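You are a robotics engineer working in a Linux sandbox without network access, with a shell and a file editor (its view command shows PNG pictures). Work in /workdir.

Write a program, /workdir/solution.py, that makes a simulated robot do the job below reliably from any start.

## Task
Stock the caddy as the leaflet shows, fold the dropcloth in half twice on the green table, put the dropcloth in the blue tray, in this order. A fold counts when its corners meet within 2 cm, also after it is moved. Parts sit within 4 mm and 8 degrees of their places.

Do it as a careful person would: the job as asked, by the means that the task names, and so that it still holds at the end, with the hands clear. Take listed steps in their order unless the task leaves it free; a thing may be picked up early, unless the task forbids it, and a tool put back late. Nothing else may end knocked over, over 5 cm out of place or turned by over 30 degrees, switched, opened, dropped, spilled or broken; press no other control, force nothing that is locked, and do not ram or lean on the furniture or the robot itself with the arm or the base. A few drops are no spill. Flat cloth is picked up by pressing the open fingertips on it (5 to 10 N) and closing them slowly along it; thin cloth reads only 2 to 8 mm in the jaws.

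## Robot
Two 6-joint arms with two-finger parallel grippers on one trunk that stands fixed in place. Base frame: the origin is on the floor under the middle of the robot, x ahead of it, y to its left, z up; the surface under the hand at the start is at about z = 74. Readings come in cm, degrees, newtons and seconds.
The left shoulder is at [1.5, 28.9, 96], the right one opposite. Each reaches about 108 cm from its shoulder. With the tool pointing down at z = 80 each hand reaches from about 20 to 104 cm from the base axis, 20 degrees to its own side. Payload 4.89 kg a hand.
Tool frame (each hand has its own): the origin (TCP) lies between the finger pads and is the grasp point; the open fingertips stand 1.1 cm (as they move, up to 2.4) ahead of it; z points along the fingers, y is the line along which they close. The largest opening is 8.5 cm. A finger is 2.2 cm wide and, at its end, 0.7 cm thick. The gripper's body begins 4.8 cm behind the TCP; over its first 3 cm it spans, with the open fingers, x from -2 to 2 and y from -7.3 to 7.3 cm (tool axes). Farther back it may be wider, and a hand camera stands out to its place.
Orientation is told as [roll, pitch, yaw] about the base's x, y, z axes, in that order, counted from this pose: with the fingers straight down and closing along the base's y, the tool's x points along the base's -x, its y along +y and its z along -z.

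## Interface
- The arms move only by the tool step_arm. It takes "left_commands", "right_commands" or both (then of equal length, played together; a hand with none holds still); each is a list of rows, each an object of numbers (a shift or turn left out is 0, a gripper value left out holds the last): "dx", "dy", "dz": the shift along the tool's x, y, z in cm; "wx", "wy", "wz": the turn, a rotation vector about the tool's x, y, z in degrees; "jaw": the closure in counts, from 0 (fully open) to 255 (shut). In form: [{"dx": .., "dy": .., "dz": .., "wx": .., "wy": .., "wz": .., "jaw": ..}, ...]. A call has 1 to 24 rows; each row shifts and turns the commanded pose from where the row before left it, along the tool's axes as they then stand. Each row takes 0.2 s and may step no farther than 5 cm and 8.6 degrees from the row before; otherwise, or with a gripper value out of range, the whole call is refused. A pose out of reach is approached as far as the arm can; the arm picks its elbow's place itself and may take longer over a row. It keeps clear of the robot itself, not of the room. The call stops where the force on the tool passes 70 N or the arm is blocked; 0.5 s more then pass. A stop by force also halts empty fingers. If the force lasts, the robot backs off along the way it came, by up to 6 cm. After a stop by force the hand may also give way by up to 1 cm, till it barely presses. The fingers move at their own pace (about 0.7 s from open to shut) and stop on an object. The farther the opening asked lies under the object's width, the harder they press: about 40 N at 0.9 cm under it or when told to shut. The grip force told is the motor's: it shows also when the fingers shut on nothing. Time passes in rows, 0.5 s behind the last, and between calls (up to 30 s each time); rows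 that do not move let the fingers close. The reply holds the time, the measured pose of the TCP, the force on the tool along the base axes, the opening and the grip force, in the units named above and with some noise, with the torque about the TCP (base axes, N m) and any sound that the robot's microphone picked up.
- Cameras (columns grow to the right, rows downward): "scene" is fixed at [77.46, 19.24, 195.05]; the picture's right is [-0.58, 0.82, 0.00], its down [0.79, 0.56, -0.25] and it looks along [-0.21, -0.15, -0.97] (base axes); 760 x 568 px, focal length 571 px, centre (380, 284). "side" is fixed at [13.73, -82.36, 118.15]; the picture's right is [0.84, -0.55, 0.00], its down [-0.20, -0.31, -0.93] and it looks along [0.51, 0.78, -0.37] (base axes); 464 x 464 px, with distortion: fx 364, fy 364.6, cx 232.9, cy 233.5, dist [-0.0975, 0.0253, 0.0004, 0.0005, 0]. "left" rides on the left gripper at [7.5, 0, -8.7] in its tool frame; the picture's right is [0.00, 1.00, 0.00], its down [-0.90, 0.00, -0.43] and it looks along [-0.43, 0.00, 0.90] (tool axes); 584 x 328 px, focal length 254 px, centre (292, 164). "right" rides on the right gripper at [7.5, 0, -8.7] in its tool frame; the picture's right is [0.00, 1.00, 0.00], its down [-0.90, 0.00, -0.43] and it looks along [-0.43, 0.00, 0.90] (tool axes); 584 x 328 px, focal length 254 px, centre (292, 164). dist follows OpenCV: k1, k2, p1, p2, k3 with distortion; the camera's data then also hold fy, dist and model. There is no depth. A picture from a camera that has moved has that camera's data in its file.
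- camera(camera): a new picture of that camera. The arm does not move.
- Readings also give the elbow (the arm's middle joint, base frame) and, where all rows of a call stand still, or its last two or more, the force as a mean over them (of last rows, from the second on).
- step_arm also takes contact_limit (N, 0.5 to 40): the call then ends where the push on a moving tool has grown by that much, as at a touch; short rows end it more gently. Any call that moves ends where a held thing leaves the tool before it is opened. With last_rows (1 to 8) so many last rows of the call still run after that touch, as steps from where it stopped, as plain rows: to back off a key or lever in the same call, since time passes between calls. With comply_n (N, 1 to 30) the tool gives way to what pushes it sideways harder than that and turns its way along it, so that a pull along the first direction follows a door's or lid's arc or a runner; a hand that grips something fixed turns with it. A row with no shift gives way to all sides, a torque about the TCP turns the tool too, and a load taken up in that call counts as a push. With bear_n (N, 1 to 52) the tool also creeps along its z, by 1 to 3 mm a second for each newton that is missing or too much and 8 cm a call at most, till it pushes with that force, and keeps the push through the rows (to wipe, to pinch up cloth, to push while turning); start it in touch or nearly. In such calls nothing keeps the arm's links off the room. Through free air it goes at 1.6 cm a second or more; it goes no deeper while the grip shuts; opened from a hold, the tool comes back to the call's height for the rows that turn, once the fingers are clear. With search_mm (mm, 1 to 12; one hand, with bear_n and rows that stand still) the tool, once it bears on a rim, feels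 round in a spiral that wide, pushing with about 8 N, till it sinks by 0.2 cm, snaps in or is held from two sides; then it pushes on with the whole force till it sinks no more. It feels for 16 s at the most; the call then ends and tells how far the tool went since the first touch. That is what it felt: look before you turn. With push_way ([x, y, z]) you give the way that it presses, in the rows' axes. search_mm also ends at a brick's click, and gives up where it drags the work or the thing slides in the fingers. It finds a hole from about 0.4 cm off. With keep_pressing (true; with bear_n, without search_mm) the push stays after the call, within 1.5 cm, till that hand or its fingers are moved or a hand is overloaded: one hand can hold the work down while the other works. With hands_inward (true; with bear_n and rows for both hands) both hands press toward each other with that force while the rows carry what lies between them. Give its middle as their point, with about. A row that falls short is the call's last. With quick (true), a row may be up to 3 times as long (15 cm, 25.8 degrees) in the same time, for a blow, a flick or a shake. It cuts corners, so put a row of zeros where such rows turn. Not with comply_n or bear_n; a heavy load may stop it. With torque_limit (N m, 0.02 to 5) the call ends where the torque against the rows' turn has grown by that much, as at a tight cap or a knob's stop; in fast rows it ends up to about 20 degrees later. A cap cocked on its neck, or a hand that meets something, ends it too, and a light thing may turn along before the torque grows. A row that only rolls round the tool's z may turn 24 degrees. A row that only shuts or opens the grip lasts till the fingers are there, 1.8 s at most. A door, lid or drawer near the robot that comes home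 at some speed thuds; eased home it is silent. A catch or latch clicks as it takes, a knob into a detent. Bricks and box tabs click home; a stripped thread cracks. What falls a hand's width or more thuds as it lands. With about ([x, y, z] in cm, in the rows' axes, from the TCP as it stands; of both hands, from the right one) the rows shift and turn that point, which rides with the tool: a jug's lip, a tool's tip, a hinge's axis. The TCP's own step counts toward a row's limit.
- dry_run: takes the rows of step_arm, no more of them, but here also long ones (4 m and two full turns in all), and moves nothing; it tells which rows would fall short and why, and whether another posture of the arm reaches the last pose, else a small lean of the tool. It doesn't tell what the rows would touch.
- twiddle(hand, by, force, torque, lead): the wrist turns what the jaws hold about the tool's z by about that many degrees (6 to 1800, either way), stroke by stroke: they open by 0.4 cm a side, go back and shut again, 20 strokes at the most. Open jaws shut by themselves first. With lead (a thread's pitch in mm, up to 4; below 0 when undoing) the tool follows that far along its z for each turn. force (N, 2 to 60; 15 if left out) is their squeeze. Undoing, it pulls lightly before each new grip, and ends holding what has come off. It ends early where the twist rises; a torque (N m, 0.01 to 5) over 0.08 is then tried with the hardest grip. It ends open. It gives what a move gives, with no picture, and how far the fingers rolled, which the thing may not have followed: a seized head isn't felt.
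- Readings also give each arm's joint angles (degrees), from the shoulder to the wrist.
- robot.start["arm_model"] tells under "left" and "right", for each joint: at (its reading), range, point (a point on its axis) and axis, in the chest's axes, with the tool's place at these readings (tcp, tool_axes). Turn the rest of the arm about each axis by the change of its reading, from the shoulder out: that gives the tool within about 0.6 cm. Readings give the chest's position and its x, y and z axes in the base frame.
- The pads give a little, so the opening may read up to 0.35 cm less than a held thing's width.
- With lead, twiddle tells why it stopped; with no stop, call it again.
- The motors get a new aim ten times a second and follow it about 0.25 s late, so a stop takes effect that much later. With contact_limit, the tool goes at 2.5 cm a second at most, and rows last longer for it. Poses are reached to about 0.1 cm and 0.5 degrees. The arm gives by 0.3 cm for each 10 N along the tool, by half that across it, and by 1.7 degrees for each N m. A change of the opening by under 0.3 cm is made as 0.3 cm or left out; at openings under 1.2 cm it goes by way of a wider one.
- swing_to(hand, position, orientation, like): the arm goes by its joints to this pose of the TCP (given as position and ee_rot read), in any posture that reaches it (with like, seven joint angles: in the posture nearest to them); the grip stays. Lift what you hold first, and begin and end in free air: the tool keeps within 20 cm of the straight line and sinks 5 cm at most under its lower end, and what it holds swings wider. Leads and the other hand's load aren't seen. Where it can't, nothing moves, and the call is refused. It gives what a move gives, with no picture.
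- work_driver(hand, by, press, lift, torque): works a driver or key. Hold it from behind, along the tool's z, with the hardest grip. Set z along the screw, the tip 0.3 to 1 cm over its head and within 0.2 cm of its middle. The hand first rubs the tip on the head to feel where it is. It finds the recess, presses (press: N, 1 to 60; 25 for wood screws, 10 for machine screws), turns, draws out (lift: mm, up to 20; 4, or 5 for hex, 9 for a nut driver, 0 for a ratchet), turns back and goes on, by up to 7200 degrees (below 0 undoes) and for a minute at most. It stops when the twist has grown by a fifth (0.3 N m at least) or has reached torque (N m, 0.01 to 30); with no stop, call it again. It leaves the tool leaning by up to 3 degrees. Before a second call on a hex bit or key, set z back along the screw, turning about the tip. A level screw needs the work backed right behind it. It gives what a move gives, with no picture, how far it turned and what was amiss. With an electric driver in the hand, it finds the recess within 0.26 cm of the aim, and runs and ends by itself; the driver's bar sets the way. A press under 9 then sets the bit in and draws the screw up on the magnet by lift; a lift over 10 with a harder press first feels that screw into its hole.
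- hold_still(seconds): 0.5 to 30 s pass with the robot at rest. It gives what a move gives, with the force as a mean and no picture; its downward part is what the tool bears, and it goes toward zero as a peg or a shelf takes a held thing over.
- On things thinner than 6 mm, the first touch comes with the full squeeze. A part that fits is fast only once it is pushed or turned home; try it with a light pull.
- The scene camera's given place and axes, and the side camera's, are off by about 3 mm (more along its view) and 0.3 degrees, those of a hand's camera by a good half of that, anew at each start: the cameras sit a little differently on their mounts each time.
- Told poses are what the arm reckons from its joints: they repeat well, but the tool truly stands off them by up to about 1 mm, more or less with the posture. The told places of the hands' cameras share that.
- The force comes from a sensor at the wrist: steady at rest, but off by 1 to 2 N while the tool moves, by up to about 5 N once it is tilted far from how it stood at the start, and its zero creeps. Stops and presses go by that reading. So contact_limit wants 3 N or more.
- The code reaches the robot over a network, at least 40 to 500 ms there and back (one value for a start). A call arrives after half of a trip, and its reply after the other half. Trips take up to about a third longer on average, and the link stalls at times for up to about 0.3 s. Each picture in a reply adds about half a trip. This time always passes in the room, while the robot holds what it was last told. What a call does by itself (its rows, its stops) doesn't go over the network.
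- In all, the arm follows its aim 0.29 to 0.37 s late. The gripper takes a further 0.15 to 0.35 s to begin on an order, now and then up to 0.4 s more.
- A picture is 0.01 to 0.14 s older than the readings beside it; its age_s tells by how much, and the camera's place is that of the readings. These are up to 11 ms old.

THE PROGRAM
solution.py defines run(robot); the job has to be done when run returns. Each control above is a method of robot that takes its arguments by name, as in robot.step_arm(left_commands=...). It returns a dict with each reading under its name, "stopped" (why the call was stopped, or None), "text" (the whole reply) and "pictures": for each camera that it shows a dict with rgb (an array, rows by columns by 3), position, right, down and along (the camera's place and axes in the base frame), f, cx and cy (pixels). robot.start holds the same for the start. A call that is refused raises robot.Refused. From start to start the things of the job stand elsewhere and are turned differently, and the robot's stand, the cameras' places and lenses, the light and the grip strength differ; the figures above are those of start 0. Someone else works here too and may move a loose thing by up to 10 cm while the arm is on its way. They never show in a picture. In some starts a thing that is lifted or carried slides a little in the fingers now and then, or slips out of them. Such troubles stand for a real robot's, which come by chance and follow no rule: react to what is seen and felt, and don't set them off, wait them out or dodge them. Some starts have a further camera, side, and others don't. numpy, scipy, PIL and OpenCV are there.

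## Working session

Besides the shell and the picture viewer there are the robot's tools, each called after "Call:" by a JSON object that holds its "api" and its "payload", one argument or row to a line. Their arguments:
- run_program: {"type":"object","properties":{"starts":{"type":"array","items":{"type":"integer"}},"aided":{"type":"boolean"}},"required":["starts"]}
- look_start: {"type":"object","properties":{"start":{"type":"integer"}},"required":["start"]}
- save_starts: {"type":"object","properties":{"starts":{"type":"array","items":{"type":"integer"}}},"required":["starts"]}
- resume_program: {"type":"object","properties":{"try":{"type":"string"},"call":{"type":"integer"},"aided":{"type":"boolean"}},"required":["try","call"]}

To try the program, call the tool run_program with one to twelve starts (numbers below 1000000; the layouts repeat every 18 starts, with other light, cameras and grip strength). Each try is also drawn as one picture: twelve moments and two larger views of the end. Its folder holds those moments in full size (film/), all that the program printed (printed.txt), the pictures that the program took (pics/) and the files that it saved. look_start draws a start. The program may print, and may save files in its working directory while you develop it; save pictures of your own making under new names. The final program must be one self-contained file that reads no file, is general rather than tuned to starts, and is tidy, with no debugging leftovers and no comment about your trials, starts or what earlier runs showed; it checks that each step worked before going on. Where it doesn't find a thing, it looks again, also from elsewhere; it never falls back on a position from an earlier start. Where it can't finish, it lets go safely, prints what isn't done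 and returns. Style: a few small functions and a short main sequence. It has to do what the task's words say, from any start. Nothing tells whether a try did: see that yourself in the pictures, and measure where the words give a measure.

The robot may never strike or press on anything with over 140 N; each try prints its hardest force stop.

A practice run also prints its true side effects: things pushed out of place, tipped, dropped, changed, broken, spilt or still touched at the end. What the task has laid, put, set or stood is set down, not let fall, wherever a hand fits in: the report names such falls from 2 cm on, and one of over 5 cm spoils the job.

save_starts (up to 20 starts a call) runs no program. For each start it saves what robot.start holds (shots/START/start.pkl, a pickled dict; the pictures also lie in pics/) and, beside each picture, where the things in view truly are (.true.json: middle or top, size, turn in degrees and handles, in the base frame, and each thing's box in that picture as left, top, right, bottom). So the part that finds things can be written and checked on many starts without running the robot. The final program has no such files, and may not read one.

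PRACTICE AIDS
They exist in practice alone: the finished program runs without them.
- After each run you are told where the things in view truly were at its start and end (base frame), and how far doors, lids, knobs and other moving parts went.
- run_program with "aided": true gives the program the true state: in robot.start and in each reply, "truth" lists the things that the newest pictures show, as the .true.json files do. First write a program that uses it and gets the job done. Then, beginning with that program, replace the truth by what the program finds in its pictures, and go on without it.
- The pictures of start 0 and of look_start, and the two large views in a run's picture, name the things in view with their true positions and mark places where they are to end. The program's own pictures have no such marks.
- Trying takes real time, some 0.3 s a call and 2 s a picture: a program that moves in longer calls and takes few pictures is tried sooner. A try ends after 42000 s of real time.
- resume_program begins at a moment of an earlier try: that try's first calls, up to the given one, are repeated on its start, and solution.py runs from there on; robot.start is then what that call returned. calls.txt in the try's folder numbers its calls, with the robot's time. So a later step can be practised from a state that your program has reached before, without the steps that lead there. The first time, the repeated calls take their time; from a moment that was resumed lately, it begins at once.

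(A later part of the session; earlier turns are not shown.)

```bash
cd /workdir && cat src/p6_cloth.py
```

```text
# ---------------------------------------------------------------- holding the cloth

Pinch = namedtuple("Pinch", "xy yaw turn opening next_turn bias", defaults=[0, np.zeros(2)])
Plan = namedtuple("Plan", "hold lifting laying")
FOLDED_SIZE = {1: (25.25, 35.5), 2: (17.65, 25.4)}
ONE_LAYER, FIN_DRAG = 0.305, 5
PATIENCE = 1900


class Missed(Setback):
    """A pinch has caught no cloth."""


def lane(bench):
    """The y of the middle of the free table between the caddy and the tray."""
    return min((bench.caddy[1] + 13.6 + corners_of(bench.tray)[:, 1].min()) / 2, bench.caddy[1] + 41)


def obstacles(bench):
    """The things on the table; of the tray, its four walls."""
    half = bench.tray.half + bench.tray.radius
    walls = [bench.tray._replace(xy=placed(vec(side * (half - 0.3) * axis, 0), bench.tray.xy, bench.tray.yaw)[:2],
                                 half=(half - 0.3) * axis[::-1], radius=0.3) for axis in np.eye(2) for side in (-1, 1)]
    return bench.solids()[1:] + walls


def has_room(arms, bench, ways):
    """Whether the hands keep clear of the table, of the things on it and of each other on their ways."""
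    outside, solids = hand_points(4.5), obstacles(bench)
    tools = {hand: [between(*pair, share) for pair in zip([arms.aim[hand]] + way, way) for share in (0.25, 0.5, 0.75, 1)]
             for hand, way in ways.items()}
    hands = np.array([[spread_out(tool, outside) for tool in way] for way in tools.values()])
    return (hands[..., outside[:, 2] < -2, 2].min() > TABLE + 0.5 and gap(hands, solids).min() > 0.5
            and all(forearm_room(hand, tool, solids) > 0.5 for hand in tools for tool in tools[hand][3::4])
            and (len(hands) == 1 or norm(hands[0][:, ::2, None] - hands[1][:, None, ::2]).min() > 4))


def possible(arms, bench, ways):
    return has_room(arms, bench, ways) and arms.reaches(ways)


def lies_clear(bench, end, direction, length, width):
    """Whether cloth of this size that reaches back from a place would lie on the free table."""
    border = placed(frame(length / 2, width / 2, TABLE + 1, -length / 2)[:, 0], end, heading(direction))
    return gap(border, obstacles(bench)).min() > 0.8 and border[:, 0].min() > bench.corner[0] + 1


def look_down(arms, targets, height):
    """Pictures of the table around a target for each hand."""
    ways = {}
    for hand, xy in targets.items():
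        rise(arms, hand)
        for pitch, lower in ((15, 0), (5, 0), (-5, 0), (-15, 0), (-25, 0), (-35, 0), (28, 0), (15, 10)):
            axes = tool_axes(0, pitch)
            eye = vec(xy - (height * np.tan(np.radians(13 - pitch)), 0), TABLE + height - lower)
            if arms.reaches({hand: [Pose(eye - axes @ CAMERA_MOUNT, axes)]}):
                ways[hand] = [Pose(eye - axes @ CAMERA_MOUNT, axes)]
                break
    if ways:
        arms.go(ways, width=1.5)
    return [arms.look(hand) for hand in targets]


def park(arms, bench, hand):
    """Take a hand out of the other one's way."""
    rise(arms, hand)
    arms.move(hand, Pose(vec(42, lane(bench) + SIDE[hand] * 50, 112), tool_axes()))


def find_tray(arms, bench):
    pictures, tray = [], None
    for shift in ((0, 0), (-10, 0), (14, 0), (0, 12), (0, -12)):
        pictures += look_down(arms, {LEFT: (tray.xy if tray else bench.corner + (28, 100)) + shift}, 45)
        tray = see_tray(pictures, bench)
        if tray and np.abs(tray.half - (14.9, 10.9)).max() < 0.6:
            bench.tray = tray._replace(half=tray.half - 0.6)
            note("tray", tray)
            return
    raise Unfinished("the blue tray was not found")


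def look_at_cloth(arms, bench):
    """The cloth's outline, from as many views as it takes to see all of it."""
    pictures, sheet = [], None
    centre = vec(bench.caddy[0] + 8, lane(bench))
    for shift in ((0, 0), (12, 0), (-11, 0), (4, 20), (0, -14)):
        pictures += look_down(arms, {hand: centre + shift + (0, SIDE[hand] * 15) for hand in HANDS}, 50)
        sheet = see_cloth(pictures, bench)
        if sheet and sheet.whole:
            break
    if sheet is None:
        raise Unfinished("the cloth is not on the table")
    note("sheet", sheet.area, sheet.whole, [(tip.xy, tip.flaw) for tip in sheet.tips if tip.flaw < 1.2], truth(arms, "seen") is None)
    return sheet


def look_past(arms, bench, holder):
    """The cloth that trails behind the hand that holds it, as seen by the other hand."""
    hand, pictures = OTHER[holder], []
    for back in (23, 42):
        target = vec(max(fingertips_of(arms, holder)[0][0] - back, 30), lane(bench) + SIDE[hand] * 5)
        pictures += look_down(arms, {hand: target}, 54)
        pictures[-1].hide(spread_out(arms.aim[holder], hand_points(1)))
    sheet = see_cloth(pictures, bench)
    if sheet is None:
        raise Setback("the cloth does not lie where it was drawn")
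    note("sheet", sheet.area, sheet.whole, [(tip.xy, tip.flaw) for tip in sheet.tips if tip.flaw < 1.2], truth(arms, "seen") is None)
    return sheet


def fingertips_of(arms, hand):
    """The place of a hand's shut fingertips, and their height over the table."""
    point = spread_out(arms.aim[hand], vec(0, 0, fingertip(0)))
    return point[:2], point[2] - TABLE


def fingertips_at(xy, height, axes, opening=0.0):
    """The tool pose with the fingertips' lowest edge at this height over the table."""
    return Pose(vec(xy, TABLE + height + 1.1 * abs(axes[2, 0])) - axes[:, 2] * fingertip(opening), axes)


def tipped(axes, swing):
    """Tool axes with the fingers swung toward a level direction, by as many degrees as that is long."""
    return turn([swing[1], -swing[0], 0]) @ axes


def reaching(hand, xy, height, axes):
    """Like fingertips_at, but with the fingers swung outward or inward as far as the arm needs to get there."""
    out = xy - SHOULDER[hand]
    for lean in range(0, 50, 3):
        cos, sin = toward(lean)
        if np.hypot(norm(out) - 26.7 * sin - 10 * cos, TABLE + height - 96 + 26.7 * cos - 10 * sin) < 80:
            break
    return fingertips_at(xy, height, tipped(axes, unit(out) * (lean - 2.3 * max(0, 30 - norm(out)))))


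def pinch_at(hand, xy, direction, yaw, opening, next_turn=0):
    """A pinch that has this yaw once it is turned so that a direction in the cloth points to the other hand's side."""
    turning = wrap(-90 * SIDE[hand] - heading(direction))
    return Pinch(xy, yaw - turning, turning, opening, next_turn)


def kept(arms, hand, turning=0):
    """The hold that a hand has already, as a pinch that is to be turned by so much, or else back to no yaw."""
    yaw = wrap(heading(arms.aim[hand].axes[:, 1]) - 90)
    return Pinch(fingertips_of(arms, hand)[0], yaw, -yaw if turning is None else turning - wrap(yaw, 30), 0)


def approach(tool, pinch):
    """The way from a pose down to a pinch; it keeps to its own side at first."""
    low = fingertips_at(pinch.xy, 0, tipped(tool_axes(pinch.yaw), 2.5 * pinch.bias), pinch.opening)
    x, y, z = tool.place - low.place
    return [shifted(low, offset) for offset in ((0.2 * x, 0.6 * y, np.clip(0.6 * z, 14, 19)), (0, 0, 13), (0, 0, 3), (0, 0, 1.5), (0, 0, 0))]


def retreat(hand, tool):
    """The way out of the cloth that a hand has laid down."""
    out = shifted(tool, (0, 0, 1.2) - 3.5 * tool.axes[:, 2])
    x, y, z = spread_out(out, vec(0, 0, fingertip(0)))
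    return [out, reaching(hand, vec(x, y), z - TABLE + 12, tool_axes(heading(tool.axes[:, 1]) - 90))]


def holds_cloth(arms, hand):
    return 0.08 < arms.width(hand) < 2.5 and arms.squeeze(hand) > 2


def opening_of(pinches):
    return max(pinch.opening for pinch in pinches.values())


def in_turn(stages):
    return {hand: [stage[hand] for stage in stages] for hand in stages[0]}


class Hold:
    """Pinches of one or both hands that carry the cloth as one, and swing it to face a given way."""

    def __init__(self, pinches, facing=0, rise=0, stretch=0):
        ends = [pinches[hand].xy for hand in HANDS if hand in pinches]
        self.pinches, self.facing, self.middle = pinches, facing, np.mean(ends, axis=0)
        self.across = heading(ends[0] - ends[-1])
        self.span = np.hypot(norm(ends[0] - ends[-1]), rise) + stretch

    def at(self, xy, height, share=1, tilt=(0, 0)):
        """The hands' poses with the middle between their fingertips at a place, after a share of the swing."""
        half = toward(self.across + wrap(self.facing + 90 - self.across) * share) * self.span / 2
        return {hand: reaching(hand, xy + SIDE[hand] * half, height, tipped(tool_axes(pinch.yaw + (pinch.turn + self.facing) * share), tilt))
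                for hand, pinch in self.pinches.items()}

    def lifting(self, xy, height):
        """Stages that lift the cloth and swing it to hang at a place."""
        return [self.at(self.middle + (xy - self.middle) * share, min(height, limit), share)
                for share, limit in ((0, 28), (0.3, 50), (0.65, height), (1, height))]

    def drawing(self, bench, start, end, hang, low, tilt=0):
        """Stages that draw the hanging cloth onto the table, so that all its layers trail straight behind the hands.

        Where it hangs beyond the table's near edge, that edge sweeps it back; elsewhere it touches down at a glance.
        """
        direction = unit(end - start)
        first = [(0, hang - 9)] if start[0] < bench.corner[0] - 4 else [(0, hang + 2), (12, hang - 3)]
        return ([self.at(start + direction * ahead, height) for ahead, height in first]
                + [self.at(end - direction * back, low + rest, 1, -direction * tilt) for back, rest in ((4, 1.5), (0, 0))])

    def ways(self, arms, stages):
        """The hands' ways down to their pinches and on through the stages."""
        return {hand: (approach(arms.aim[hand], pinch) if pinch.opening else [arms.aim[hand]] * 5) + [stage[hand] for stage in stages]
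                + retreat(hand, stages[-1][hand]) for hand, pinch in self.pinches.items()}


def present_hold(arms, hands, facing=0):
    return Hold({hand: kept(arms, hand) for hand in hands}, facing)


def play(arms, shifts, widths=None, **options):
    """Shift the hands row by row, in base axes, and keep their aims up to date."""
    jaws = [{"jaw": jaw_counts(width)} for width in widths] if widths else [{}] * 24
    arms.send({hand: [row_between(arms.aim[hand], shifted(arms.aim[hand], shift)) | jaw for shift, jaw in zip(steps, jaws)]
               for hand, steps in shifts.items()}, **options)
    for hand, steps in shifts.items():
        arms.aim[hand] = arms.pose(hand) if arms.reading["stopped"] else shifted(arms.aim[hand], np.sum(steps, axis=0))


def gather(arms, pinches, opening):
    """Shut the fingers slowly with their tips kept on the table; in a pinch with a bias, only one finger travels."""
    widths = [*np.arange(opening, 1.3, -0.45), 0]
    steps = [(0, 0)] + [((before - after) / 2, fingertip(after) - fingertip(before)) for before, after in zip(widths, widths[1:])]
    play(arms, {hand: [vec(pinch.bias * slide, lift) for slide, lift in steps + [(0, 0)] * 2] for hand, pinch in pinches.items()},
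         widths[1:] + [0] * 3)


def hover(arms, pinches):
    """Bring the open fingertips just over their pinches."""
    arms.go({hand: approach(arms.aim[hand], pinch)[:-1] for hand, pinch in pinches.items()},
            step=(4.8, 4.8, 3.5, 1.6), width=opening_of(pinches))


def press_on(arms, pinches, force):
    """Press the hovering fingertips on the cloth."""
    idle = {hand: arms.force(hand)[2] for hand in pinches}
    arms.follow({hand: approach(arms.aim[hand], pinch)[-1:] for hand, pinch in pinches.items()}, step=0.35, contact_limit=force + 4)
    for _ in range(6):
        lack = {hand: force + idle[hand] - arms.force(hand)[2] for hand in pinches}
        if max(map(abs, lack.values())) < 2.5:
            break
        play(arms, {hand: np.outer((1, 0, 0), (0, 0, -0.03 * lack[hand])) for hand in pinches})


def pinch_up(arms, pinches, force=8, bunch=2.5):
    """Gather the cloth between the hovering fingertips and lift it a little; they may not close on a thicker bunch."""
    note("", peek(arms, pinches, "over"))
    press_on(arms, pinches, force)
    gather(arms, pinches, opening_of(pinches))
    for _ in range(2):
        if arms.reading["stopped"]:
            gather(arms, pinches, min(map(arms.width, pinches)))
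    bunched = any(arms.width(hand) > bunch and arms.squeeze(hand) > 10 for hand in pinches)
    arms.follow({hand: [shifted(arms.aim[hand], (0, 0, 2.5 * (not bunched)))] for hand in pinches}, step=1)
    note("PINCH", [(hand[0], pinch.xy, pinch.yaw, arms.width(hand), arms.squeeze(hand)) for hand, pinch in pinches.items()], bunched, peek(arms, pinches, "pinched"))
    if bunched or not all(holds_cloth(arms, hand) and arms.width(hand) > 0.145 for hand in pinches):
        let_go_of_cloth(arms, pinches)
        raise Missed("the fingers did not get a clean hold of it")


def take_hold(arms, pinches, **pinching):
    hover(arms, pinches)
    pinch_up(arms, pinches, **pinching)


def take_fin(arms, pinches):
    """Drag the doubled cloth by its fold till both layers stand up as a fin, and take that at the open edge.

    The pinches are those after the drag.
    """
    back = FIN_DRAG * unit(pinches[RIGHT].xy - pinches[LEFT].xy)
    before = {hand: pinch._replace(xy=pinch.xy + back) for hand, pinch in pinches.items()}
    hover(arms, before)
    pinch_up(arms, {LEFT: before[LEFT]})
    arms.go({hand: [fingertips_at(pinch.xy, 5, tool_axes(pinch.yaw)) for pinch in (before[hand], pinches[hand])] for hand in HANDS}, step=2)
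    note("", peek(arms, [RIGHT], "fin"))
    arms.move(RIGHT, fingertips_at(pinches[RIGHT].xy, 0.8, tool_axes(pinches[RIGHT].yaw)), step=1.5)
    play(arms, {RIGHT: np.zeros((6, 3))}, (4, 3, 2, 1, 0, 0))
    lead(arms, [{LEFT: arms.aim[LEFT], RIGHT: shifted(arms.aim[RIGHT], (0, 0, 4))}], 1.5)
    note("FIN", arms.width(LEFT), arms.width(RIGHT), peek(arms, [RIGHT], "fin"))


def let_go_of_cloth(arms, hands):
    note("RELEASE", [(hand[0], *fingertips_of(arms, hand), arms.width(hand)) for hand in hands])
    arms.grip(hands, 3.2)
    arms.go({hand: retreat(hand, arms.aim[hand]) for hand in hands}, step=(1.5, 4), width=4.5)


def lead(arms, stages, step):
    """Move the hands that hold the cloth through stages."""
    if stages:
        arms.go(in_turn(stages), step=step)
        if not all(holds_cloth(arms, hand) for hand in stages[0]):
            raise Setback("the cloth has slipped out of the fingers")


def choose(arms, bench, plans):
    """The first plan that has room and is in reach, or None."""
    return next((plan for plan in plans if possible(arms, bench, plan.hold.ways(arms, plan.lifting + plan.laying))), None)


def handle(arms, plan, take=take_hold, **pinching):
    """Pinch the cloth, lift it and lay it as planned."""
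    if plan is None:
        raise Setback("there is no room to handle it")
    note("PLAN", V.get("kind"), [pinch.xy for pinch in plan.hold.pinches.values()], plan.hold.facing, plan.hold.span, [pose.place for pose in plan.lifting[-1].values()], [pose.place for pose in (plan.lifting + plan.laying)[-1].values()], [(pinch.yaw + pinch.turn) for pinch in plan.hold.pinches.values()])
    fresh = {hand: pinch for hand, pinch in plan.hold.pinches.items() if pinch.opening}
    if fresh:
        take(arms, fresh, **pinching)
    lead(arms, plan.lifting, 3.8)
    note("", peek(arms, plan.hold.pinches, "hung", 1))
    lead(arms, plan.laying, 2.5)


def put_down(arms, bench):
    """After a setback: lay the cloth on the free table if a hand still holds it; a second hand lets go first."""
    holder = next((hand for hand in HANDS if holds_cloth(arms, hand)), None)
    for hand in HANDS:
        if hand != holder:
            arms.grip([hand], 3.2)
            park(arms, bench, hand)
    if holder:
        hold, middle = Hold({holder: kept(arms, holder, None)}), vec(bench.caddy[0] + 10, lane(bench))
        lift = max(fingertips_of(arms, holder)[1], 30)
        arms.go(in_turn([hold.at(hold.middle, lift, 0), hold.at(middle - (8, 0), 55), hold.at(middle + (14, 0), 4)]), step=3)
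        let_go_of_cloth(arms, [holder])


# ---------------------------------------------------------------- opening the cloth

def pinch_tip(hand, tip, way=1):
    return pinch_at(hand, tip.xy + tip.inward * 4.1, tip.inward * way, 0, 5.5)


def within_reach(arms, bench, hand, pinches):
    return (pinch for pinch in pinches if possible(arms, bench, {hand: approach(arms.aim[hand], pinch)}))


def first_xs(bench):
    """Where to hang the cloth before it is drawn onto the table: beyond the near edge, if the arms reach there."""
    return max(bench.corner[0] - 8, 19) + vec(0, 3, 8, 14)


def first_pinches(sheet):
    """Pinches of the left hand at the cloth's tips, those most like a corner first, and then anywhere along its outline."""
    tips = sorted(sheet.tips, key=lambda tip: -tip.quality - tip.xy[1] / 50)
    border = [Tip(xy, unit(sheet.middle - xy), 0, 9) for xy in sheet.outline[::50]]
    return [pinch_tip(LEFT, tip, way) for places in (tips, border) for way, tip in product((1, -1), places)]


def far_pinches(hand, sheet, held):
    """Pinches at the tips that lie farthest from the place where the cloth is held."""
    tips = sorted((tip for tip in sheet.tips if norm(tip.xy - held) > 21), key=lambda tip: 1.5 * min(tip.flaw, 2) - norm(tip.xy - held))
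    return [pinch_tip(hand, tip, way) for tip, way in product(tips, (1, -1))]


def edge_pinches(hand, sheet, held):
    """Pinches at the flat corners from which an edge runs straight to the place where the cloth is held.

    Each has the yaw that lets the cloth hang from that edge, and the turn that lets it hang from the corner's other edge.
    """
    side = SIDE[hand]
    for tip in sorted(sheet.tips, key=lambda tip: norm(tip.xy - held)):
        run, edge = straight_run(sheet.outline, tip.xy, side, 18) - tip.xy, held - tip.xy
        note("edge?", tip.xy, tip.flaw, norm(edge), edge[0], norm(run), unit(run) @ unit(edge))
        if tip.flaw < 1 and edge[0] > 12 and norm(run) > 10 and unit(run) @ unit(edge) > 0.93:
            if 20 < norm(edge) < 34.8:
                xy = tip.xy + 1.8 * unit(run) + 3.6 * toward(heading(run) + 90 * side)
                yield from (pinch_at(hand, xy, run, yaw * side, 5, 90 * side) for yaw in (-90, 90))
            elif 34.8 <= norm(edge) < 49:
                slant = toward(heading(tip.inward) - 30 * side)
                yield pinch_at(hand, tip.xy + 4.1 * tip.inward, slant, -150 * side, 5.5, 180 * side)


def trailing_plans(bench, hand, pinches):
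    """Ways to hang the cloth from one hand and draw it over the table, so that its lowest corner trails."""
    cx, cy, _ = bench.caddy
    for pinch in pinches:
        for x, short in product(first_xs(bench), (0, 6)):
            hold, start = Hold({hand: pinch}), vec(x, lane(bench) - 9 * SIDE[hand])
            end = vec(max(cx + 40, 80) - short, cy + (56 if hand == LEFT else 36))
            yield Plan(hold, hold.lifting(start, 58), hold.drawing(bench, start, end, 49, 17))


def hanging_plans(arms, bench, holder, turning, pinches):
    """Ways for the free hand to take a second corner, and for both hands to hang the cloth between them."""
    hand = OTHER[holder]
    for pinch in within_reach(arms, bench, hand, pinches):
        for less, x in product((0, 30) if turning else (0,), (36, 44)):
            hold = Hold({holder: kept(arms, holder, turning - less * SIDE[holder]), hand: pinch}, 0, fingertips_of(arms, holder)[1])
            yield Plan(hold, hold.lifting(vec(max(x, bench.corner[0] + 4), bench.caddy[1] + 45), 50 if hold.span < 36 else 42), [])


def pull_taut(arms):
    """Draw the hands apart till the cloth between them is just taut; returns how far apart they are then."""
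    def apart(by, shares=(0.5, -0.5)):
        return {hand: [shifted(arms.aim[hand], (0, by * share, 0))] for hand, share in zip(HANDS, shares)}

    def tension():
        return (arms.force(RIGHT)[1] - arms.force(LEFT)[1]) / 2

    if tension() < 3:
        slack = max(1, 55 - present_hold(arms, HANDS).span)
        ways = (apart(slack * part, shares) for part, shares in product((1, 0.4), ((0.5, -0.5), (0, -1), (1, 0))))
        arms.follow(next(filter(arms.reaches, ways), apart(0)), step=0.3, contact_limit=3.5)
    note("TAUT", present_hold(arms, HANDS).span, tension())
    arms.follow(apart(-np.clip(0.12 * (tension() - 2), 0, 2)))
    note("EASED", present_hold(arms, HANDS).span, tension(), peek(arms, HANDS, "taut", 1))
    return present_hold(arms, HANDS).span


def spreading_plans(arms, bench, span, hand):
    """Ways to draw the cloth that hangs between the hands onto the table; its edge on this hand's side is to lie clear."""
    cx, cy, _ = bench.caddy
    if span > 36:
        hang, low, right = 30, 7, cy + 19
        if hand == LEFT:
            right = np.clip(corners_of(bench.tray)[:, 1].min() - 5 - span, cy + 15, right)
        ends = [(vec(cx + far, right + side + span / 2), 0) for side, far in product((0, 2, 4, 7), (28, 24))]
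    else:
        hang, low = 45, 4
        ends = ((vec(far, cy + side), facing) for far, facing, side in product(np.arange(max(cx + 39, 81), cx + 29, -3), (0, 7, 14), range(36, 54, 2))
                if lies_clear(bench, vec(far, cy + side) - 3 * toward(facing), toward(facing), 38, CLOTH_WIDTH))
    for end, facing in ends:
        hold = present_hold(arms, HANDS, facing)
        for x in first_xs(bench) if possible(arms, bench, in_turn([hold.at(end, 20), hold.at(end, low)])) else ():
            start = end - toward(facing) * (end[0] - x) / toward(facing)[0]
            yield Plan(hold, [hold.at(start, hang + 7)], hold.drawing(bench, start, end, hang, low))


def pass_on(arms, bench, sheet, holder, turning):
    """Spread the cloth between the holder and a new corner, which is then kept; if none lies well, trail it instead.

    Returns the hand that holds it and the turn which that hand needs next, None after trailing.
    """
    hand, held = OTHER[holder], fingertips_of(arms, holder)[0]
    pinches = far_pinches(hand, sheet, held) if turning is None else edge_pinches(hand, sheet, held)
    plan = choose(arms, bench, hanging_plans(arms, bench, holder, turning or 0, pinches))
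    if plan is None and turning is not None:
        park(arms, bench, hand)
        handle(arms, choose(arms, bench, trailing_plans(bench, holder, [kept(arms, holder, None)])))
        return holder, None
    handle(arms, plan)
    handle(arms, choose(arms, bench, spreading_plans(arms, bench, pull_taut(arms), hand)))
    let_go_of_cloth(arms, [holder])
    return hand, plan.hold.pinches[hand].next_turn


def open_out(arms, bench, sheet):
    """Pass the cloth from corner to corner between the hands till it lies flat, or till its layers prove not to part."""
    park(arms, bench, RIGHT)
    pinches = within_reach(arms, bench, LEFT, first_pinches(sheet))
    handle(arms, choose(arms, bench, trailing_plans(bench, LEFT, pinches)))
    holder, turning, thick = LEFT, None, 0
    for _ in range(12):
        sheet = look_past(arms, bench, holder)
        thick = thick + 1 if arms.width(holder) > ONE_LAYER else 0
        if find_hem(sheet) is not None or thick > 4:
            break
        try:
            holder, turning = pass_on(arms, bench, sheet, holder, turning)
        except Missed as setback:
            print(f"dropcloth: {setback}")
    let_go_of_cloth(arms, [holder])


# ---------------------------------------------------------------- folding the cloth

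def folding_plans(bench, ends, length, lanes, finish):
    """Ways to pinch both ends of a fold line, hang the cloth doubled from it and draw it back onto the table."""
    along, hang = unit(ends[0] - ends[1]), length / 2 - 2.5
    for x, y, yaws, tilt in product(first_xs(bench), lanes, ((90, -90), (90, 90), (-90, 90), (-90, -90)), (25, 10)):
        start, end = vec(x, y), vec(finish, y)
        hold = Hold({hand: pinch_at(hand, point - SIDE[hand] * 2 * along, -SIDE[hand] * along, yaw, 5)
                     for hand, point, yaw in zip(HANDS, ends, yaws)}, 0, 0, 0.4)
        if lies_clear(bench, end + (3, 0), vec(1, 0), finish - bench.corner[0], norm(ends[0] - ends[1]) + 1):
            yield Plan(hold, hold.lifting(start, hang + 5), hold.drawing(bench, start, end, hang, 1.2, tilt))


def folded_corners(sheet, folds):
    """The near left and right, then the far left and right corner of the cloth, if it has the shape of so many folds."""
    corners, misfit = fit_rectangle(sheet.outline)
    near, far = corners = np.array([pair[np.argsort(-pair[:, 1])] for pair in corners[np.argsort(corners[:, 0])].reshape(2, 2, 2)])
    deeper, wider = norm(far - near) - FOLDED_SIZE[folds][0], norm(near[0] - near[1]) - FOLDED_SIZE[folds][1]
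    apart = np.hypot(np.maximum(deeper, 0).sum(), max(wider, 0))
    note("FOLD", folds, norm(far - near), norm(corners[:, 0] - corners[:, 1]), misfit, "apart", apart)
    return corners if misfit < 1 and apart < 2 and min(*deeper, wider) > -1.1 else None


def fold_lengthwise(arms, bench, hem):
    """Make the first fold, half the cloth's length from the hem."""
    ends = hem + toward(heading(hem[0] - hem[1]) - 90) * CLOTH_LENGTH / 2
    finish = np.clip(62, bench.corner[0] + 29, bench.corner[0] + 36)
    handle(arms, choose(arms, bench, folding_plans(bench, ends, CLOTH_LENGTH, lane(bench) + vec(0, 2, -2), finish)), bunch=0.55)
    let_go_of_cloth(arms, HANDS)


def fold_across(arms, bench, corners):
    """Make the second fold, and lay it so that there is room to turn it toward the tray."""
    lanes = bench.caddy[1] + vec(31, 34, 37, 40)
    in_line = bench.tray.xy[0] + 35 * np.sin(np.radians(bench.tray.yaw))
    finish = np.clip(in_line - 5, max(bench.corner[0] + 22, 48), min(bench.corner[0] + 36, 72))
    ends = corners.mean(1)[::-1]
    handle(arms, choose(arms, bench, folding_plans(bench, ends + FIN_DRAG * unit(ends[0] - ends[1]), CLOTH_WIDTH, lanes, finish)), take_fin)
    let_go_of_cloth(arms, HANDS)


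def carrying_plans(bench, corners):
    """Ways for the left hand to take all layers by the second fold, and to draw them low over the tray's rim."""
    near, far = corners.mean(1)
    inward, way = unit(near - far), toward(bench.tray.yaw + 90)
    for last, yaw in product((7.5, 7.2, 6.8), (0, 180)):
        hold = Hold({LEFT: pinch_at(LEFT, far + 0.7 * inward, inward, yaw, 5)._replace(bias=inward)}, bench.tray.yaw)
        start = bench.tray.xy - 22 * way
        lifting = [hold.at(hold.middle - 3 * inward, 3, 0.1), hold.at(hold.middle - 5 * inward + 9 * way, 3.5, 0.5), hold.at(start, 5.5)]
        yield Plan(hold, lifting, [hold.at(bench.tray.xy + ahead * way, height) for ahead, height in ((-16, 6.5), (-7, 6.5), (3, 3.5), (last, 1.3))])


def put_in_tray(arms, bench, corners):
    park(arms, bench, RIGHT)
    find_tray(arms, bench)
    handle(arms, choose(arms, bench, carrying_plans(bench, corners)), force=10)
    let_go_of_cloth(arms, [LEFT])
    sheet = see_cloth(look_down(arms, {LEFT: bench.tray.xy + (5, 0)}, 45), bench)
    note("IN TRAY", sheet and (sheet.area, gap(sheet.outline @ np.eye(2, 3) + (0, 0, TABLE + 2), [bench.tray]).max(), fit_rectangle(sheet.outline)))
    if not (sheet and 340 < sheet.area < 520 and gap(sheet.outline @ np.eye(2, 3) + (0, 0, TABLE + 2), [bench.tray]).max() < 0.5):
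        raise Setback("it does not lie folded in the tray")


def stow_cloth(arms, bench):
    """Open the cloth, fold it twice and put it in the tray; begin again wherever it does not look as it should."""
    insist(find_tray, arms, bench)
    steps, done, setbacks = (fold_lengthwise, fold_across, put_in_tray), 0, 0
    while done < len(steps):
        try:
            sheet = look_at_cloth(arms, bench)
            corners = folded_corners(sheet, done) if done else find_hem(sheet)
            note("STATE", done, corners is not None, score(arms, done))
            if corners is not None and setbacks < 4:
                steps[done](arms, bench, corners)
                done, setbacks = done + 1, 0
            elif arms.reading["time_s"] < PATIENCE:
                done, setbacks = 0, 0
                open_out(arms, bench, sheet)
            else:
                raise Unfinished("the dropcloth would not open and fold cleanly")
        except Setback as setback:
            print(f"dropcloth: {setback}")
            setbacks += 1
            if setbacks > 8:
                raise Unfinished(str(setback)) from setback
            insist(put_down, arms, bench)
```

```bash
cd /workdir && cat src/p5_sheet.py; cat t52.py
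```

```text
# ---------------------------------------------------------------- seeing the cloth and the tray

CELL = 0.2
CLOTH_LENGTH, CLOTH_WIDTH = 50.0, 35.0
Tip = namedtuple("Tip", "xy inward quality flaw")
Sheet = namedtuple("Sheet", "outline area middle tips whole")


def corners_of(solid):
    half = solid.half + solid.radius
    return np.array([placed(vec(half * signs, z), solid.xy + ((z - solid.bottom) * solid.lean, 0), solid.yaw)
                     for signs in product((-1, 1), repeat=2) for z in (solid.bottom, solid.top)])


def cloth_evidence(picture, grid):
    """Positive where the picture shows cloth, negative where it shows something else, NaN where it shows nothing.

    The cloth is more orange than the table, except where it is overexposed.
    """
    image = cv2.GaussianBlur(picture.rgb, (0, 0), 0.8)
    colours = sample(image, picture.pixels(grid))
    warmth, exposure = tint(colours)[..., :2] @ (1, -0.5), colours[..., 0] / max(np.percentile(image[..., 0], 99.5), 222)
    seen = picture.shows(grid) & (colours[..., 0] > 22)
    plain = warmth[seen & (exposure < 0.95)]
    if len(plain) < 500:
        return np.full(warmth.shape, np.nan)
    table = np.percentile(plain[plain > np.percentile(plain, 40) - 0.2], 10)
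    limit = table + np.interp(exposure, (0.8, 0.93, 0.97), (0.155, 0.115, 0))
    return np.where(seen, warmth - limit, np.nan)


def largest_patch(mask, grid):
    """The outline of the largest patch of a mask on a level grid, in even steps of CELL; None if there is none."""
    def border(image):
        return max(cv2.findContours(image, cv2.RETR_EXTERNAL, cv2.CHAIN_APPROX_NONE)[0], key=cv2.contourArea, default=None)

    contour = border(cv2.morphologyEx(mask.astype(np.uint8), cv2.MORPH_OPEN, np.ones((3, 3), np.uint8)))
    if contour is None or cv2.contourArea(contour) * CELL ** 2 < 25:
        return None
    patch = cv2.fillPoly(np.zeros(mask.shape, np.uint8), [contour], 1)
    contour = border(cv2.morphologyEx(patch, cv2.MORPH_CLOSE, cv2.getStructuringElement(cv2.MORPH_ELLIPSE, (15, 15))))
    points = grid[contour[:, 0, 1], contour[:, 0, 0], :2]
    points = sum(np.roll(points, k, 0) for k in (-1, 0, 1)) / 3
    along = np.cumsum(norm(points - np.roll(points, 1, 0)))
    steps = np.arange(0, along[-1], CELL)
    return np.stack([np.interp(steps, along, values, period=along[-1]) for values in points.T], -1)


def fit_corner(outline, index):
    """Where the straight legs on both sides of an outline's point cross, and how far they are from a flat corner."""
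    legs = [outline[(index + side * np.arange(7, 40)) % len(outline)] for side in (-1, 1)]
    normals = np.array([np.linalg.svd(leg - leg.mean(0))[2][1] for leg in legs])
    levels = [leg @ normal for leg, normal in zip(legs, normals)]
    crossing = np.linalg.lstsq(normals, np.mean(levels, axis=1))[0]
    return crossing, max(np.ptp(levels, axis=1).max() / 2, norm(outline - crossing).min() - 0.2, 3 * abs(normals[0] @ normals[1]))


def find_tips(outline):
    """The points where an outline comes to a tip; the quality tells how much each is like a true corner."""
    def legs(length):
        return [(np.roll(outline, side * round(length / CELL), 0) - outline) @ (1, 1j) for side in (-1, 1)]

    def angles(length):
        ahead, behind = legs(length)
        return np.degrees(np.angle(behind / ahead)) % 360

    blunt = angles(1.6) + angles(3.5)
    likeness = np.mean([np.exp(-((angles(length) - 93) / 22) ** 2) for length in (1.6, 3.5, 7, 12)], axis=0)
    halfway = np.degrees(np.angle(legs(5)[0])) + angles(5) / 2
    tips = []
    for index in np.argsort(blunt)[:(blunt < 290).sum()]:
        if all(norm(outline[index] - tip.xy) > 4 for tip in tips):
            corner, flaw = fit_corner(outline, index)
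            tips.append(Tip(corner if flaw < 0.6 else outline[index], toward(halfway[index]), likeness[index], flaw))
    return tips


def straight_run(outline, start, side, most=54):
    """How far an outline runs straight on from one of its points: the point where that ends."""
    points = np.roll(outline[::side], -norm(outline[::side] - start).argmin(), 0)
    for count in range(min(len(points) // 2, round(most / CELL)), 10, -3):
        if np.abs((points[:count] - start) @ toward(heading(points[count] - start) + 90)).max() < 1:
            break
    return points[count]


def find_hem(sheet):
    """The left and right corner of a short edge that lies flat and single on the robot's side of the cloth, or None."""
    for left, right in product([tip.xy for tip in sheet.tips if tip.flaw < 0.9], repeat=2):
        inward = toward(heading(left - right) - 90)
        if abs(norm(left - right) - CLOTH_WIDTH) < 1.6 and inward[0] > 0.8 and norm(straight_run(sheet.outline, left, 1) - right) < 3.5:
            runs = [(straight_run(sheet.outline, corner, side) - corner) @ inward for corner, side in ((left, -1), (right, 1))]
            note("hem", left, right, runs)
            if min(runs) > 24 and sheet.area > 1200:
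                return np.array([left, right])
    return None


def see_cloth(pictures, bench):
    """The cloth's outline on the table, or None."""
    grid = level_grid(bench.corner + (33.5, 75), (33, 47), TABLE + 0.2, CELL)
    for picture in pictures:
        for solid in bench.furniture()[1:] + [bench.stocked_caddy()]:
            picture.hide(corners_of(solid._replace(radius=0.7)))
    evidence = np.fmin.reduce([cloth_evidence(picture, grid) for picture in pictures])
    outline = largest_patch(evidence > 0, grid)
    if outline is None:
        return None
    shape = cv2.moments(outline.astype(np.float32))
    unseen = cv2.dilate(np.isnan(evidence).astype(np.uint8), np.ones((5, 5), np.uint8))
    hidden = outline[unseen[tuple(np.round((outline - grid[0, 0, :2]) / CELL).astype(int).T)] > 0]
    tips = [tip for tip in find_tips(outline) if not (norm(hidden - tip.xy) < 1.5).any()]
    return Sheet(outline, shape["m00"], vec(shape["m10"], shape["m01"]) / shape["m00"], tips, len(hidden) * CELL < 4)


def blueness(picture, grid):
    """How much bluer than the table the picture is on a grid, NaN where it shows nothing."""
    colours = sample(cv2.GaussianBlur(picture.rgb, (0, 0), 0.8), picture.pixels(grid)) + 4
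    blue = np.where(picture.shows(grid), np.log(colours[..., 2] / colours[..., 1]), np.nan)
    return blue - np.nanpercentile(blue, 15)


def see_tray(pictures, bench):
    """The blue tray as far as it is seen, with its long side along its own x; None if it is not seen."""
    grid = level_grid(bench.corner + (35, 98), (33, 28), TABLE + 4, CELL)
    outline = largest_patch(np.fmin.reduce([blueness(picture, grid) for picture in pictures]) > 0.16, grid)
    if outline is None:
        return None
    middle, size, yaw = cv2.minAreaRect(outline.astype(np.float32))
    return Solid(vec(*middle), wrap(yaw + 90 * (size[1] > size[0]), 180), np.sort(size)[::-1] / 2 - 2, 2, TABLE, TABLE + 4)


def fit_rectangle(outline):
    """The corners, anticlockwise, of the four straight edges that best follow an outline, and its worst misfit."""
    corners = cv2.boxPoints(cv2.minAreaRect(outline.astype(np.float32))).astype(float)
    for _ in range(2):
        sides = np.roll(corners, -1, 0) - corners
        offsets = (outline[:, None] - corners) @ (1, 1j) / (unit(sides) @ (1, 1j))
        nearest, lines = np.abs(offsets.imag).argmin(1), []
        for k in range(4):
            points = outline[nearest == k].astype(np.float32)
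            if len(points) < 10:
                return corners, 99.0
            dx, dy, x, y = cv2.fitLine(points, cv2.DIST_HUBER, 0.3, 0.01, 0.01)[:, 0]
            lines.append((-dy, dx, dy * x - dx * y))
        crossings = np.cross(np.roll(lines, 1, 0), lines)
        corners = crossings[:, :2] / crossings[:, 2:]
    return corners, max(np.abs(offsets.imag).min(1).max(), 0.7 * norm(outline[:, None] - corners).min(0).max())
import re,sys,numpy as np
run=sys.argv[1]
def arrs(l): return [np.array(list(map(float,m.split()))) for m in re.findall(r'\[([^\]]*)\]',l)]
def cl(l): return np.array([list(map(float,m.split())) for m in re.findall(r'\(([-\d. ]+)\)',l)[:4]])
for s in sys.argv[2:]:
    L=open(f'runs/{run}_start{s}/log.txt').read().split('\n'); print('==',s); row=''; c=None; sn=0
    for i,l in enumerate(L):
        if l.startswith('  snap'): sn=l.split()[1]
        if l.startswith('CLOTH seen'): c=cl(l); op=l.split('))')[1].split()[0]; row+=' open %s'%op; print(row); row=''
        if l.startswith('PINCH') and c is not None:
            m=re.match(r'PINCH \(\((\w) \[([^\]]*)\] (\S+) (\S+)',l); xy=np.array(list(map(float,m.group(2).split()))); d=np.linalg.norm(c[:,:2]-xy,axis=1)
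            row+='%s c%d(%.1f,next %.0f) yaw%4.0f w%s'%(m.group(1),d.argmin(),d.min(),np.sort(d)[1],float(m.group(3)),m.group(4))
        if l.startswith('TAUT'): row+=' taut %s/%s'%tuple(l.split()[1:3])
        if l.startswith('CLOTH taut') or l.startswith('CLOTH shaken'): row+=' %s#%s z%s'%(l.split()[1][0],sn,np.round(cl(l)[:,2]-74).astype(int).tolist())
        if l.startswith('RELEASE'): row+=' rel '+''.join(re.findall(r'\((\w) \[',l))
        if l.startswith('PRINT'): row+=' !'+l[6:50]
        if l.startswith('STATE'): row+=l.strip()+' '
    print(row)
```

```bash
cd /workdir && python3 t52.py 036 155 159 153 158 154 160 161 2>&1 | cut -c1-220
```

```text
== 155
 open 0.19
STATE 0 False l c3(3.9,next 7) yaw  82 w0.29 open 0.28
r c1(4.4,next 7) yaw -48 w0.26 taut 48.65/2.55 t#51 z[14, 41, 20, 36] rel l open 0.60
l c0(4.3,next 20) yaw -96 w0.19 taut 42.63/3.15 t#54 z[40, 41, 15, 10] rel r open 0.77
r c3(4.5,next 27) yaw   9 w0.26 taut 29.20/3.35 t#57 z[50, 5, 4, 48] rel l open 0.90
 rel r open 0.93
STATE 0 False l c0(3.0,next 31) yaw -52 w0.26 open 0.36
r c2(4.5,next 9) yaw -90 w0.19 taut 52.99/2.25 t#66 z[43, 20, 40, 16] rel l open 0.47
l c1(3.9,next 22) yaw -39 w0.26 taut 30.62/2.10 t#69 z[4, 48, 48, 5] rel r open 0.91
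 open 0.42
r c3(4.0,next 18) yaw -86 w0.26 taut 54.46/2.40 t#74 z[25, 42, 18, 41] rel l open 0.51
l c0(4.0,next 22) yaw -35 w0.26 taut 28.90/1.60 t#77 z[50, 5, 6, 49] rel r open 0.90
 open 0.37
r c2(3.8,next 8) yaw -52 w0.26 taut 54.03/2.30 t#82 z[41, 19, 40, 18] rel l open 0.50
l c1(4.1,next 18) yaw -47 w0.26 taut 29.26/2.25 t#85 z[4, 49, 48, 5] rel r open 0.88
 open 0.43
r c3(4.1,next 14) yaw -87 w0.26 taut 55.00/3.80 t#90 z[24, 41, 18, 41] rel l open 0.50
l c0(3.9,next 22) yaw -36 w0.26 taut 28.74/1.55 t#93 z[49, 4, 5, 49] rel r open 0.91
 rel l open 0.40
STATE 0 False l c0(3.5,next 28) yaw-130 w0.26 open 0.38
r c2(4.0,next 13) yaw -86 w0.26 taut 53.00/3.20 t#102 z[42, 20, 42, 28] rel l open 0.33
l c1(3.9,next 14) yaw -51 w0.26 taut 28.60/1.85 t#105 z[5, 48, 50, 14] rel r open 0.71
 rel l open 0.78
STATE 0 True l c1(19.4,next 25) yaw 114 w0.00 rel lr !dropcloth: the fingers did not get a clean h open 0.76
STATE 0 False 
== 159
 open 0.18
STATE 0 False l c3(4.5,next 8) yaw  72 w0.27 open 0.36
r c1(4.2,next 17) yaw -48 w0.23 taut 49.14/2.80 t#52 z[16, 41, 19, 35] rel l open 0.57
l c0(3.7,next 18) yaw-105 w0.23 taut 42.35/3.30 t#55 z[42, 41, 12, 13] rel r open 0.78
r c3(4.1,next 24) yaw   2 w0.23 taut 29.47/2.20 t#58 z[50, 6, 4, 48] rel l open 0.88
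 rel r open 0.90
STATE 0 True l c0(19.0,next 24) yaw  87 w0.27 rel lr open 0.54
STATE 1 False ERR1 4.44 l c1(21.0,next 25) yaw -47 w0.36 open 0.18
r c2(3.6,next 4) yaw -68 w0.00 rel r !dropcloth: the fingers did not get a clean h open 0.18
r c3(4.3,next 5) yaw -17 w0.61 taut 31.99/2.80 t#74 z[34, 37, 48, 51] rel l open 0.29
l c1(3.9,next 4) yaw -42 w0.36 taut 21.64/1.90 t#77 z[48, 51, 48, 49] rel r open 0.43
 open 0.24
 rel l open 0.31
STATE 0 False l c2(4.5,next 11) yaw  42 w0.21 open 0.32
r c0(6.1,next 15) yaw  -8 w0.53 taut 45.92/2.95 t#94 z[37, 15, 40, 28] rel l open 0.41
l c1(3.7,next 20) yaw-107 w0.27 taut 39.33/2.20 t#97 z[44, 49, 22, 39] rel r open 0.33
 open 0.37
r c3(0.1,next 15) yaw-102 w0.27 taut 50.11/2.65 t#102 z[18, 42, 19, 39] rel l open 0.49
l c0(4.2,next 20) yaw -41 w0.23 taut 26.93/3.75 t#105 z[48, 7, 15, 48] rel r open 0.48
r c1(3.5,next 7) yaw  75 w0.23 taut 42.10/2.50 t#108 z[42, 41, 14, 14] rel l open 0.73
 open 0.35
l c0(3.6,next 8) yaw  31 w0.48 taut 41.72/2.70 t#113 z[51, 50, 32, 38] rel r open 0.40

== 153
 !roller sleeve: stopped in row 4 (right hand) !roller sleeve: stopped in row 10 (right hand !roller sleeve: a pose is out of reach open 0.16
STATE 0 False l c3(4.5,next 6) yaw -10 w0.44 open 0.34
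r c1(4.5,next 19) yaw -30 w0.36 taut 46.91/3.00 t#74 z[16, 41, 20, 40] rel l open 0.53
l c0(4.2,next 19) yaw-110 w0.24 taut 40.36/2.35 t#77 z[40, 41, 16, 13] rel r open 0.74
r c3(4.3,next 23) yaw   8 w0.24 taut 29.19/2.30 t#80 z[48, 5, 4, 48] rel l open 0.87
 rel r open 0.90
STATE 0 True l c0(13.7,next 25) yaw  96 w0.24 rel lr open 0.54
STATE 1 False ERR1 4.19 l c1(20.9,next 24) yaw -50 w0.32 open 0.26
r c2(2.5,next 4) yaw -82 w0.32 taut 35.94/3.15 t#94 z[33, 36, 52, 48] rel l open 0.35
 open 0.22
l c1(1.0,next 3) yaw  55 w0.41 taut 33.04/2.50 t#99 z[33, 51, 53, 48] rel r open 0.32
r c0(4.4,next 19) yaw  47 w0.24 taut 20.29/6.40 t#102 z[49, 51, 17, 20] rel l open 0.43
l c3(4.1,next 17) yaw  -3 w0.27 taut 27.43/3.10 t#105 z[50, 5, 7, 50] rel r open 0.81
 rel l open 0.83
STATE 0 True l c3(15.6,next 25) yaw  94 w0.24 rel lr !dropcloth: the fingers did not get a clean h open 0.77
STATE 0 False l c2(4.4,next 33) yaw  48 w0.24 open 0.34
r c0(4.1,next 13) yaw -62 w0.24 taut 55.00/2.75 t#120 z[40, 29, 42, 18] rel l open 0.42
l c3(3.9,next 17) yaw -48 w0.24 taut 28.81/2.80 t#123 z[48, 5, 4, 48] rel r open 0.86
 rel l open 0.87
STATE 0 True l c3(17.7,next 25) yaw 102 w0.24 rel lr open 0.51
STATE 1 True ERR1 0.81 l c1(28.7,next 29) yaw   0 w0.44 rel lr open 0.26
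STATE 2 True ERR2 1.80 
== 158
 !filler bottle: stopped in row 7 (right hand) !sample pot: stopped in row 7 (right hand): t !sample pot: the fingers did not get hold of  !sample pot: the fingers did not get hold of  !sample pot: the fingers did not ge
STATE 0 False l c3(4.0,next 5) yaw  57 w0.32 open 0.29
r c1(4.1,next 16) yaw -78 w0.24 taut 49.41/2.70 t#94 z[19, 40, 19, 37] rel l open 0.55
l c2(3.5,next 11) yaw -51 w0.24 taut 29.14/2.20 t#97 z[5, 48, 49, 4] rel r open 0.87
 rel l open 0.88
STATE 0 True l c2(17.7,next 25) yaw  97 w0.24 rel lr open 0.51
STATE 1 True ERR1 0.41 l c1(29.0,next 29) yaw  -0 w0.66 rel lr open 0.26
STATE 2 False ERR2 2.86 l c3(22.5,next 23) yaw  45 w0.35 open 0.22
r c1(3.3,next 4) yaw -78 w0.32 taut 35.42/2.65 t#117 z[48, 47, 32, 34] rel l open 0.34
l c3(1.8,next 4) yaw -62 w0.21 taut 32.90/2.00 t#120 z[49, 46, 48, 50] rel r open 0.35
 open 0.36
r c0(4.1,next 15) yaw 112 w0.24 taut 53.30/4.50 t#125 z[40, 18, 41, 36] rel l open 0.35
l c1(3.5,next 23) yaw -69 w0.24 taut 44.75/2.30 t#128 z[49, 48, 20, 21] rel r open 0.76
r c2(3.9,next 23) yaw   6 w0.24 taut 28.60/2.75 t#131 z[5, 50, 49, 4] rel l open 0.84
 rel r open 0.85
STATE 0 True l c1(19.3,next 25) yaw  83 w0.21 rel lr open 0.51
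STATE 1 False ERR1 3.93 l c1(21.9,next 22) yaw -50 w0.35 open 0.19
r c3(0.7,next 4) yaw -63 w0.28 taut 34.73/2.10 t#145 z[36, 35, 50, 49] rel l open 0.27
 open 0.18
 !dropcloth: there is no room to handle it rel r open 0.13
STATE 0 False 
== 154
 open 0.15
STATE 0 False l c3(4.2,next 7) yaw  67 w0.43 rel l !dropcloth: the fingers did not get a clean h open 0.17
STATE 0 False l c3(4.4,next 7) yaw  53 w0.47 open 0.27
r c1(4.3,next 15) yaw -62 w0.25 taut 47.18/1.90 t#54 z[19, 41, 19, 41] rel l open 0.50
l c2(4.0,next 15) yaw -53 w0.25 taut 28.73/2.70 t#57 z[5, 48, 49, 4] rel r open 0.87
 rel l open 0.89
STATE 0 True l c2(18.8,next 25) yaw 107 w0.25 rel lr open 0.52
STATE 1 False ERR1 3.40 l c3(22.7,next 23) yaw -44 w0.28 open 0.17
r c1(4.2,next 4) yaw -94 w0.68 taut 33.90/2.95 t#71 z[48, 50, 40, 38] rel l open 0.24
 open 0.16
l c2(10.1,next 16) yaw  59 w0.47 taut 32.64/2.00 t#76 z[48, 50, 32, 33] rel r open 0.32
 open 0.22
r c0(3.6,next 5) yaw  -5 w0.31 taut 34.08/2.30 t#81 z[15, 48, 36, 32] rel l open 0.60
 rel r open 0.63
STATE 0 False l c0(4.2,next 17) yaw 103 w0.25 open 0.38
r c2(3.7,next 10) yaw -59 w0.25 taut 55.00/2.70 t#96 z[40, 18, 41, 16] rel l open 0.52
l c1(4.0,next 17) yaw -44 w0.25 taut 29.10/2.50 t#99 z[4, 49, 48, 5] rel r open 0.86
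 rel l open 0.87
STATE 0 True l c1(17.6,next 25) yaw 109 w0.25 rel lr open 0.52
STATE 1 True ERR1 0.88 l c3(28.8,next 29) yaw  -1 w0.43 rel lr open 0.27
STATE 2 True ERR2 4.01 l c3(19.4,next 21) yaw -93 w0.40 rel l !The job is done.
== 160
 open 0.18
STATE 0 False l c3(4.5,next 7) yaw  43 w0.36 open 0.30
r c1(4.2,next 16) yaw -62 w0.24 taut 48.07/2.70 t#53 z[16, 40, 20, 41] rel l open 0.50
l c0(4.2,next 13) yaw-111 w0.24 taut 43.54/2.25 t#56 z[40, 40, 14, 11] rel r open 0.85
 open 0.34
r c2(4.1,next 11) yaw -63 w0.24 taut 54.64/3.10 t#61 z[41, 18, 40, 16] rel l open 0.53
l c1(3.7,next 19) yaw -45 w0.24 taut 27.23/1.60 t#64 z[4, 48, 49, 10] rel r open 0.59
r c0(3.7,next 6) yaw  61 w0.20 taut 43.19/2.75 t#67 z[41, 41, 12, 13] rel l open 0.79
l c3(4.0,next 24) yaw  -3 w0.24 taut 29.64/1.65 t#70 z[48, 2, 4, 48] rel r open 0.91
 rel l open 0.93
STATE 0 True l c3(17.3,next 25) yaw  85 w0.24 rel lr open 0.51
STATE 1 True ERR1 0.75 l c0(29.2,next 29) yaw  -1 w0.60 !dropcloth: the cloth has slipped out of the  rel l open 0.15
STATE 1 False ERR1 2.13 l c2(12.9,next 13) yaw -44 w0.24 open 0.16
 !dropcloth: there is no room to handle it rel l open 0.16
STATE 0 False l c0(8.0,next 12) yaw  11 w0.44 open 0.11
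 !dropcloth: there is no room to handle it rel l open 0.16
STATE 0 False l c2(5.8,next 6) yaw  57 w0.56 open 0.10
 !dropcloth: there is no room to handle it rel l open 0.14
STATE 0 False l c2(10.2,next 11) yaw -63 w0.48 open 0.10
 !dropcloth: there is no room to handle it rel l open 0.14
STATE 0 False l c2(6.3,next 7) yaw  49 w0.48 open 0.11
 !dropcloth: there is no room to handle it rel l open 0.16
STATE 0 False l c0(5.2,next 5) yaw -46 w0.52 open 0.09

== 161
 open 0.17
STATE 0 False l c3(4.3,next 9) yaw  79 w0.39 open 0.28
r c1(4.1,next 8) yaw -80 w0.39 taut 47.31/2.40 t#51 z[18, 41, 17, 41] rel l open 0.47
l c0(4.2,next 16) yaw-104 w0.21 taut 39.25/3.80 t#54 z[42, 41, 11, 13] rel r open 0.76
r c3(4.1,next 24) yaw  -1 w0.23 taut 29.36/2.45 t#57 z[50, 6, 4, 48] rel l open 0.88
 rel r open 0.90
STATE 0 True l c0(18.9,next 25) yaw  90 w0.23 rel lr open 0.54
STATE 1 False ERR1 4.82 l c1(21.2,next 24) yaw -49 w0.32 open 0.20
r c3(4.6,next 6) yaw -87 w0.21 taut 34.70/3.00 t#71 z[46, 40, 18, 48] rel l open 0.44
 open 0.41
l c1(4.4,next 10) yaw  43 w0.39 taut 52.98/3.45 t#76 z[19, 41, 19, 40] rel r open 0.54
r c2(4.0,next 22) yaw  42 w0.23 taut 27.65/2.85 t#79 z[4, 49, 48, 4] rel l open 0.85
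 rel r open 0.87
STATE 0 True l c1(15.2,next 25) yaw  86 w0.23 rel lr open 0.51
STATE 1 True ERR1 2.44 l c3(28.3,next 28) yaw   2 w0.28 !dropcloth: the cloth has slipped out of the  rel l open 0.15
STATE 1 False ERR1 2.33 l c2(11.1,next 11) yaw  -9 w0.39 open 0.19
 !dropcloth: there is no room to handle it rel l open 0.17
STATE 0 False l c2(0.8,next 5) yaw  52 w0.44 open 0.27
r c3(2.1,next 4) yaw -83 w0.23 taut 51.01/3.90 t#101 z[40, 21, 40, 18] rel l open 0.42
l c3(4.0,next 21) yaw -39 w0.23 taut 27.07/2.35 t#104 z[48, 10, 4, 48] rel r open 0.62
 open 0.43
r c1(3.9,next 15) yaw -82 w0.23 taut 54.66/3.40 t#109 z[18, 41, 24, 41] rel l open 0.51
```

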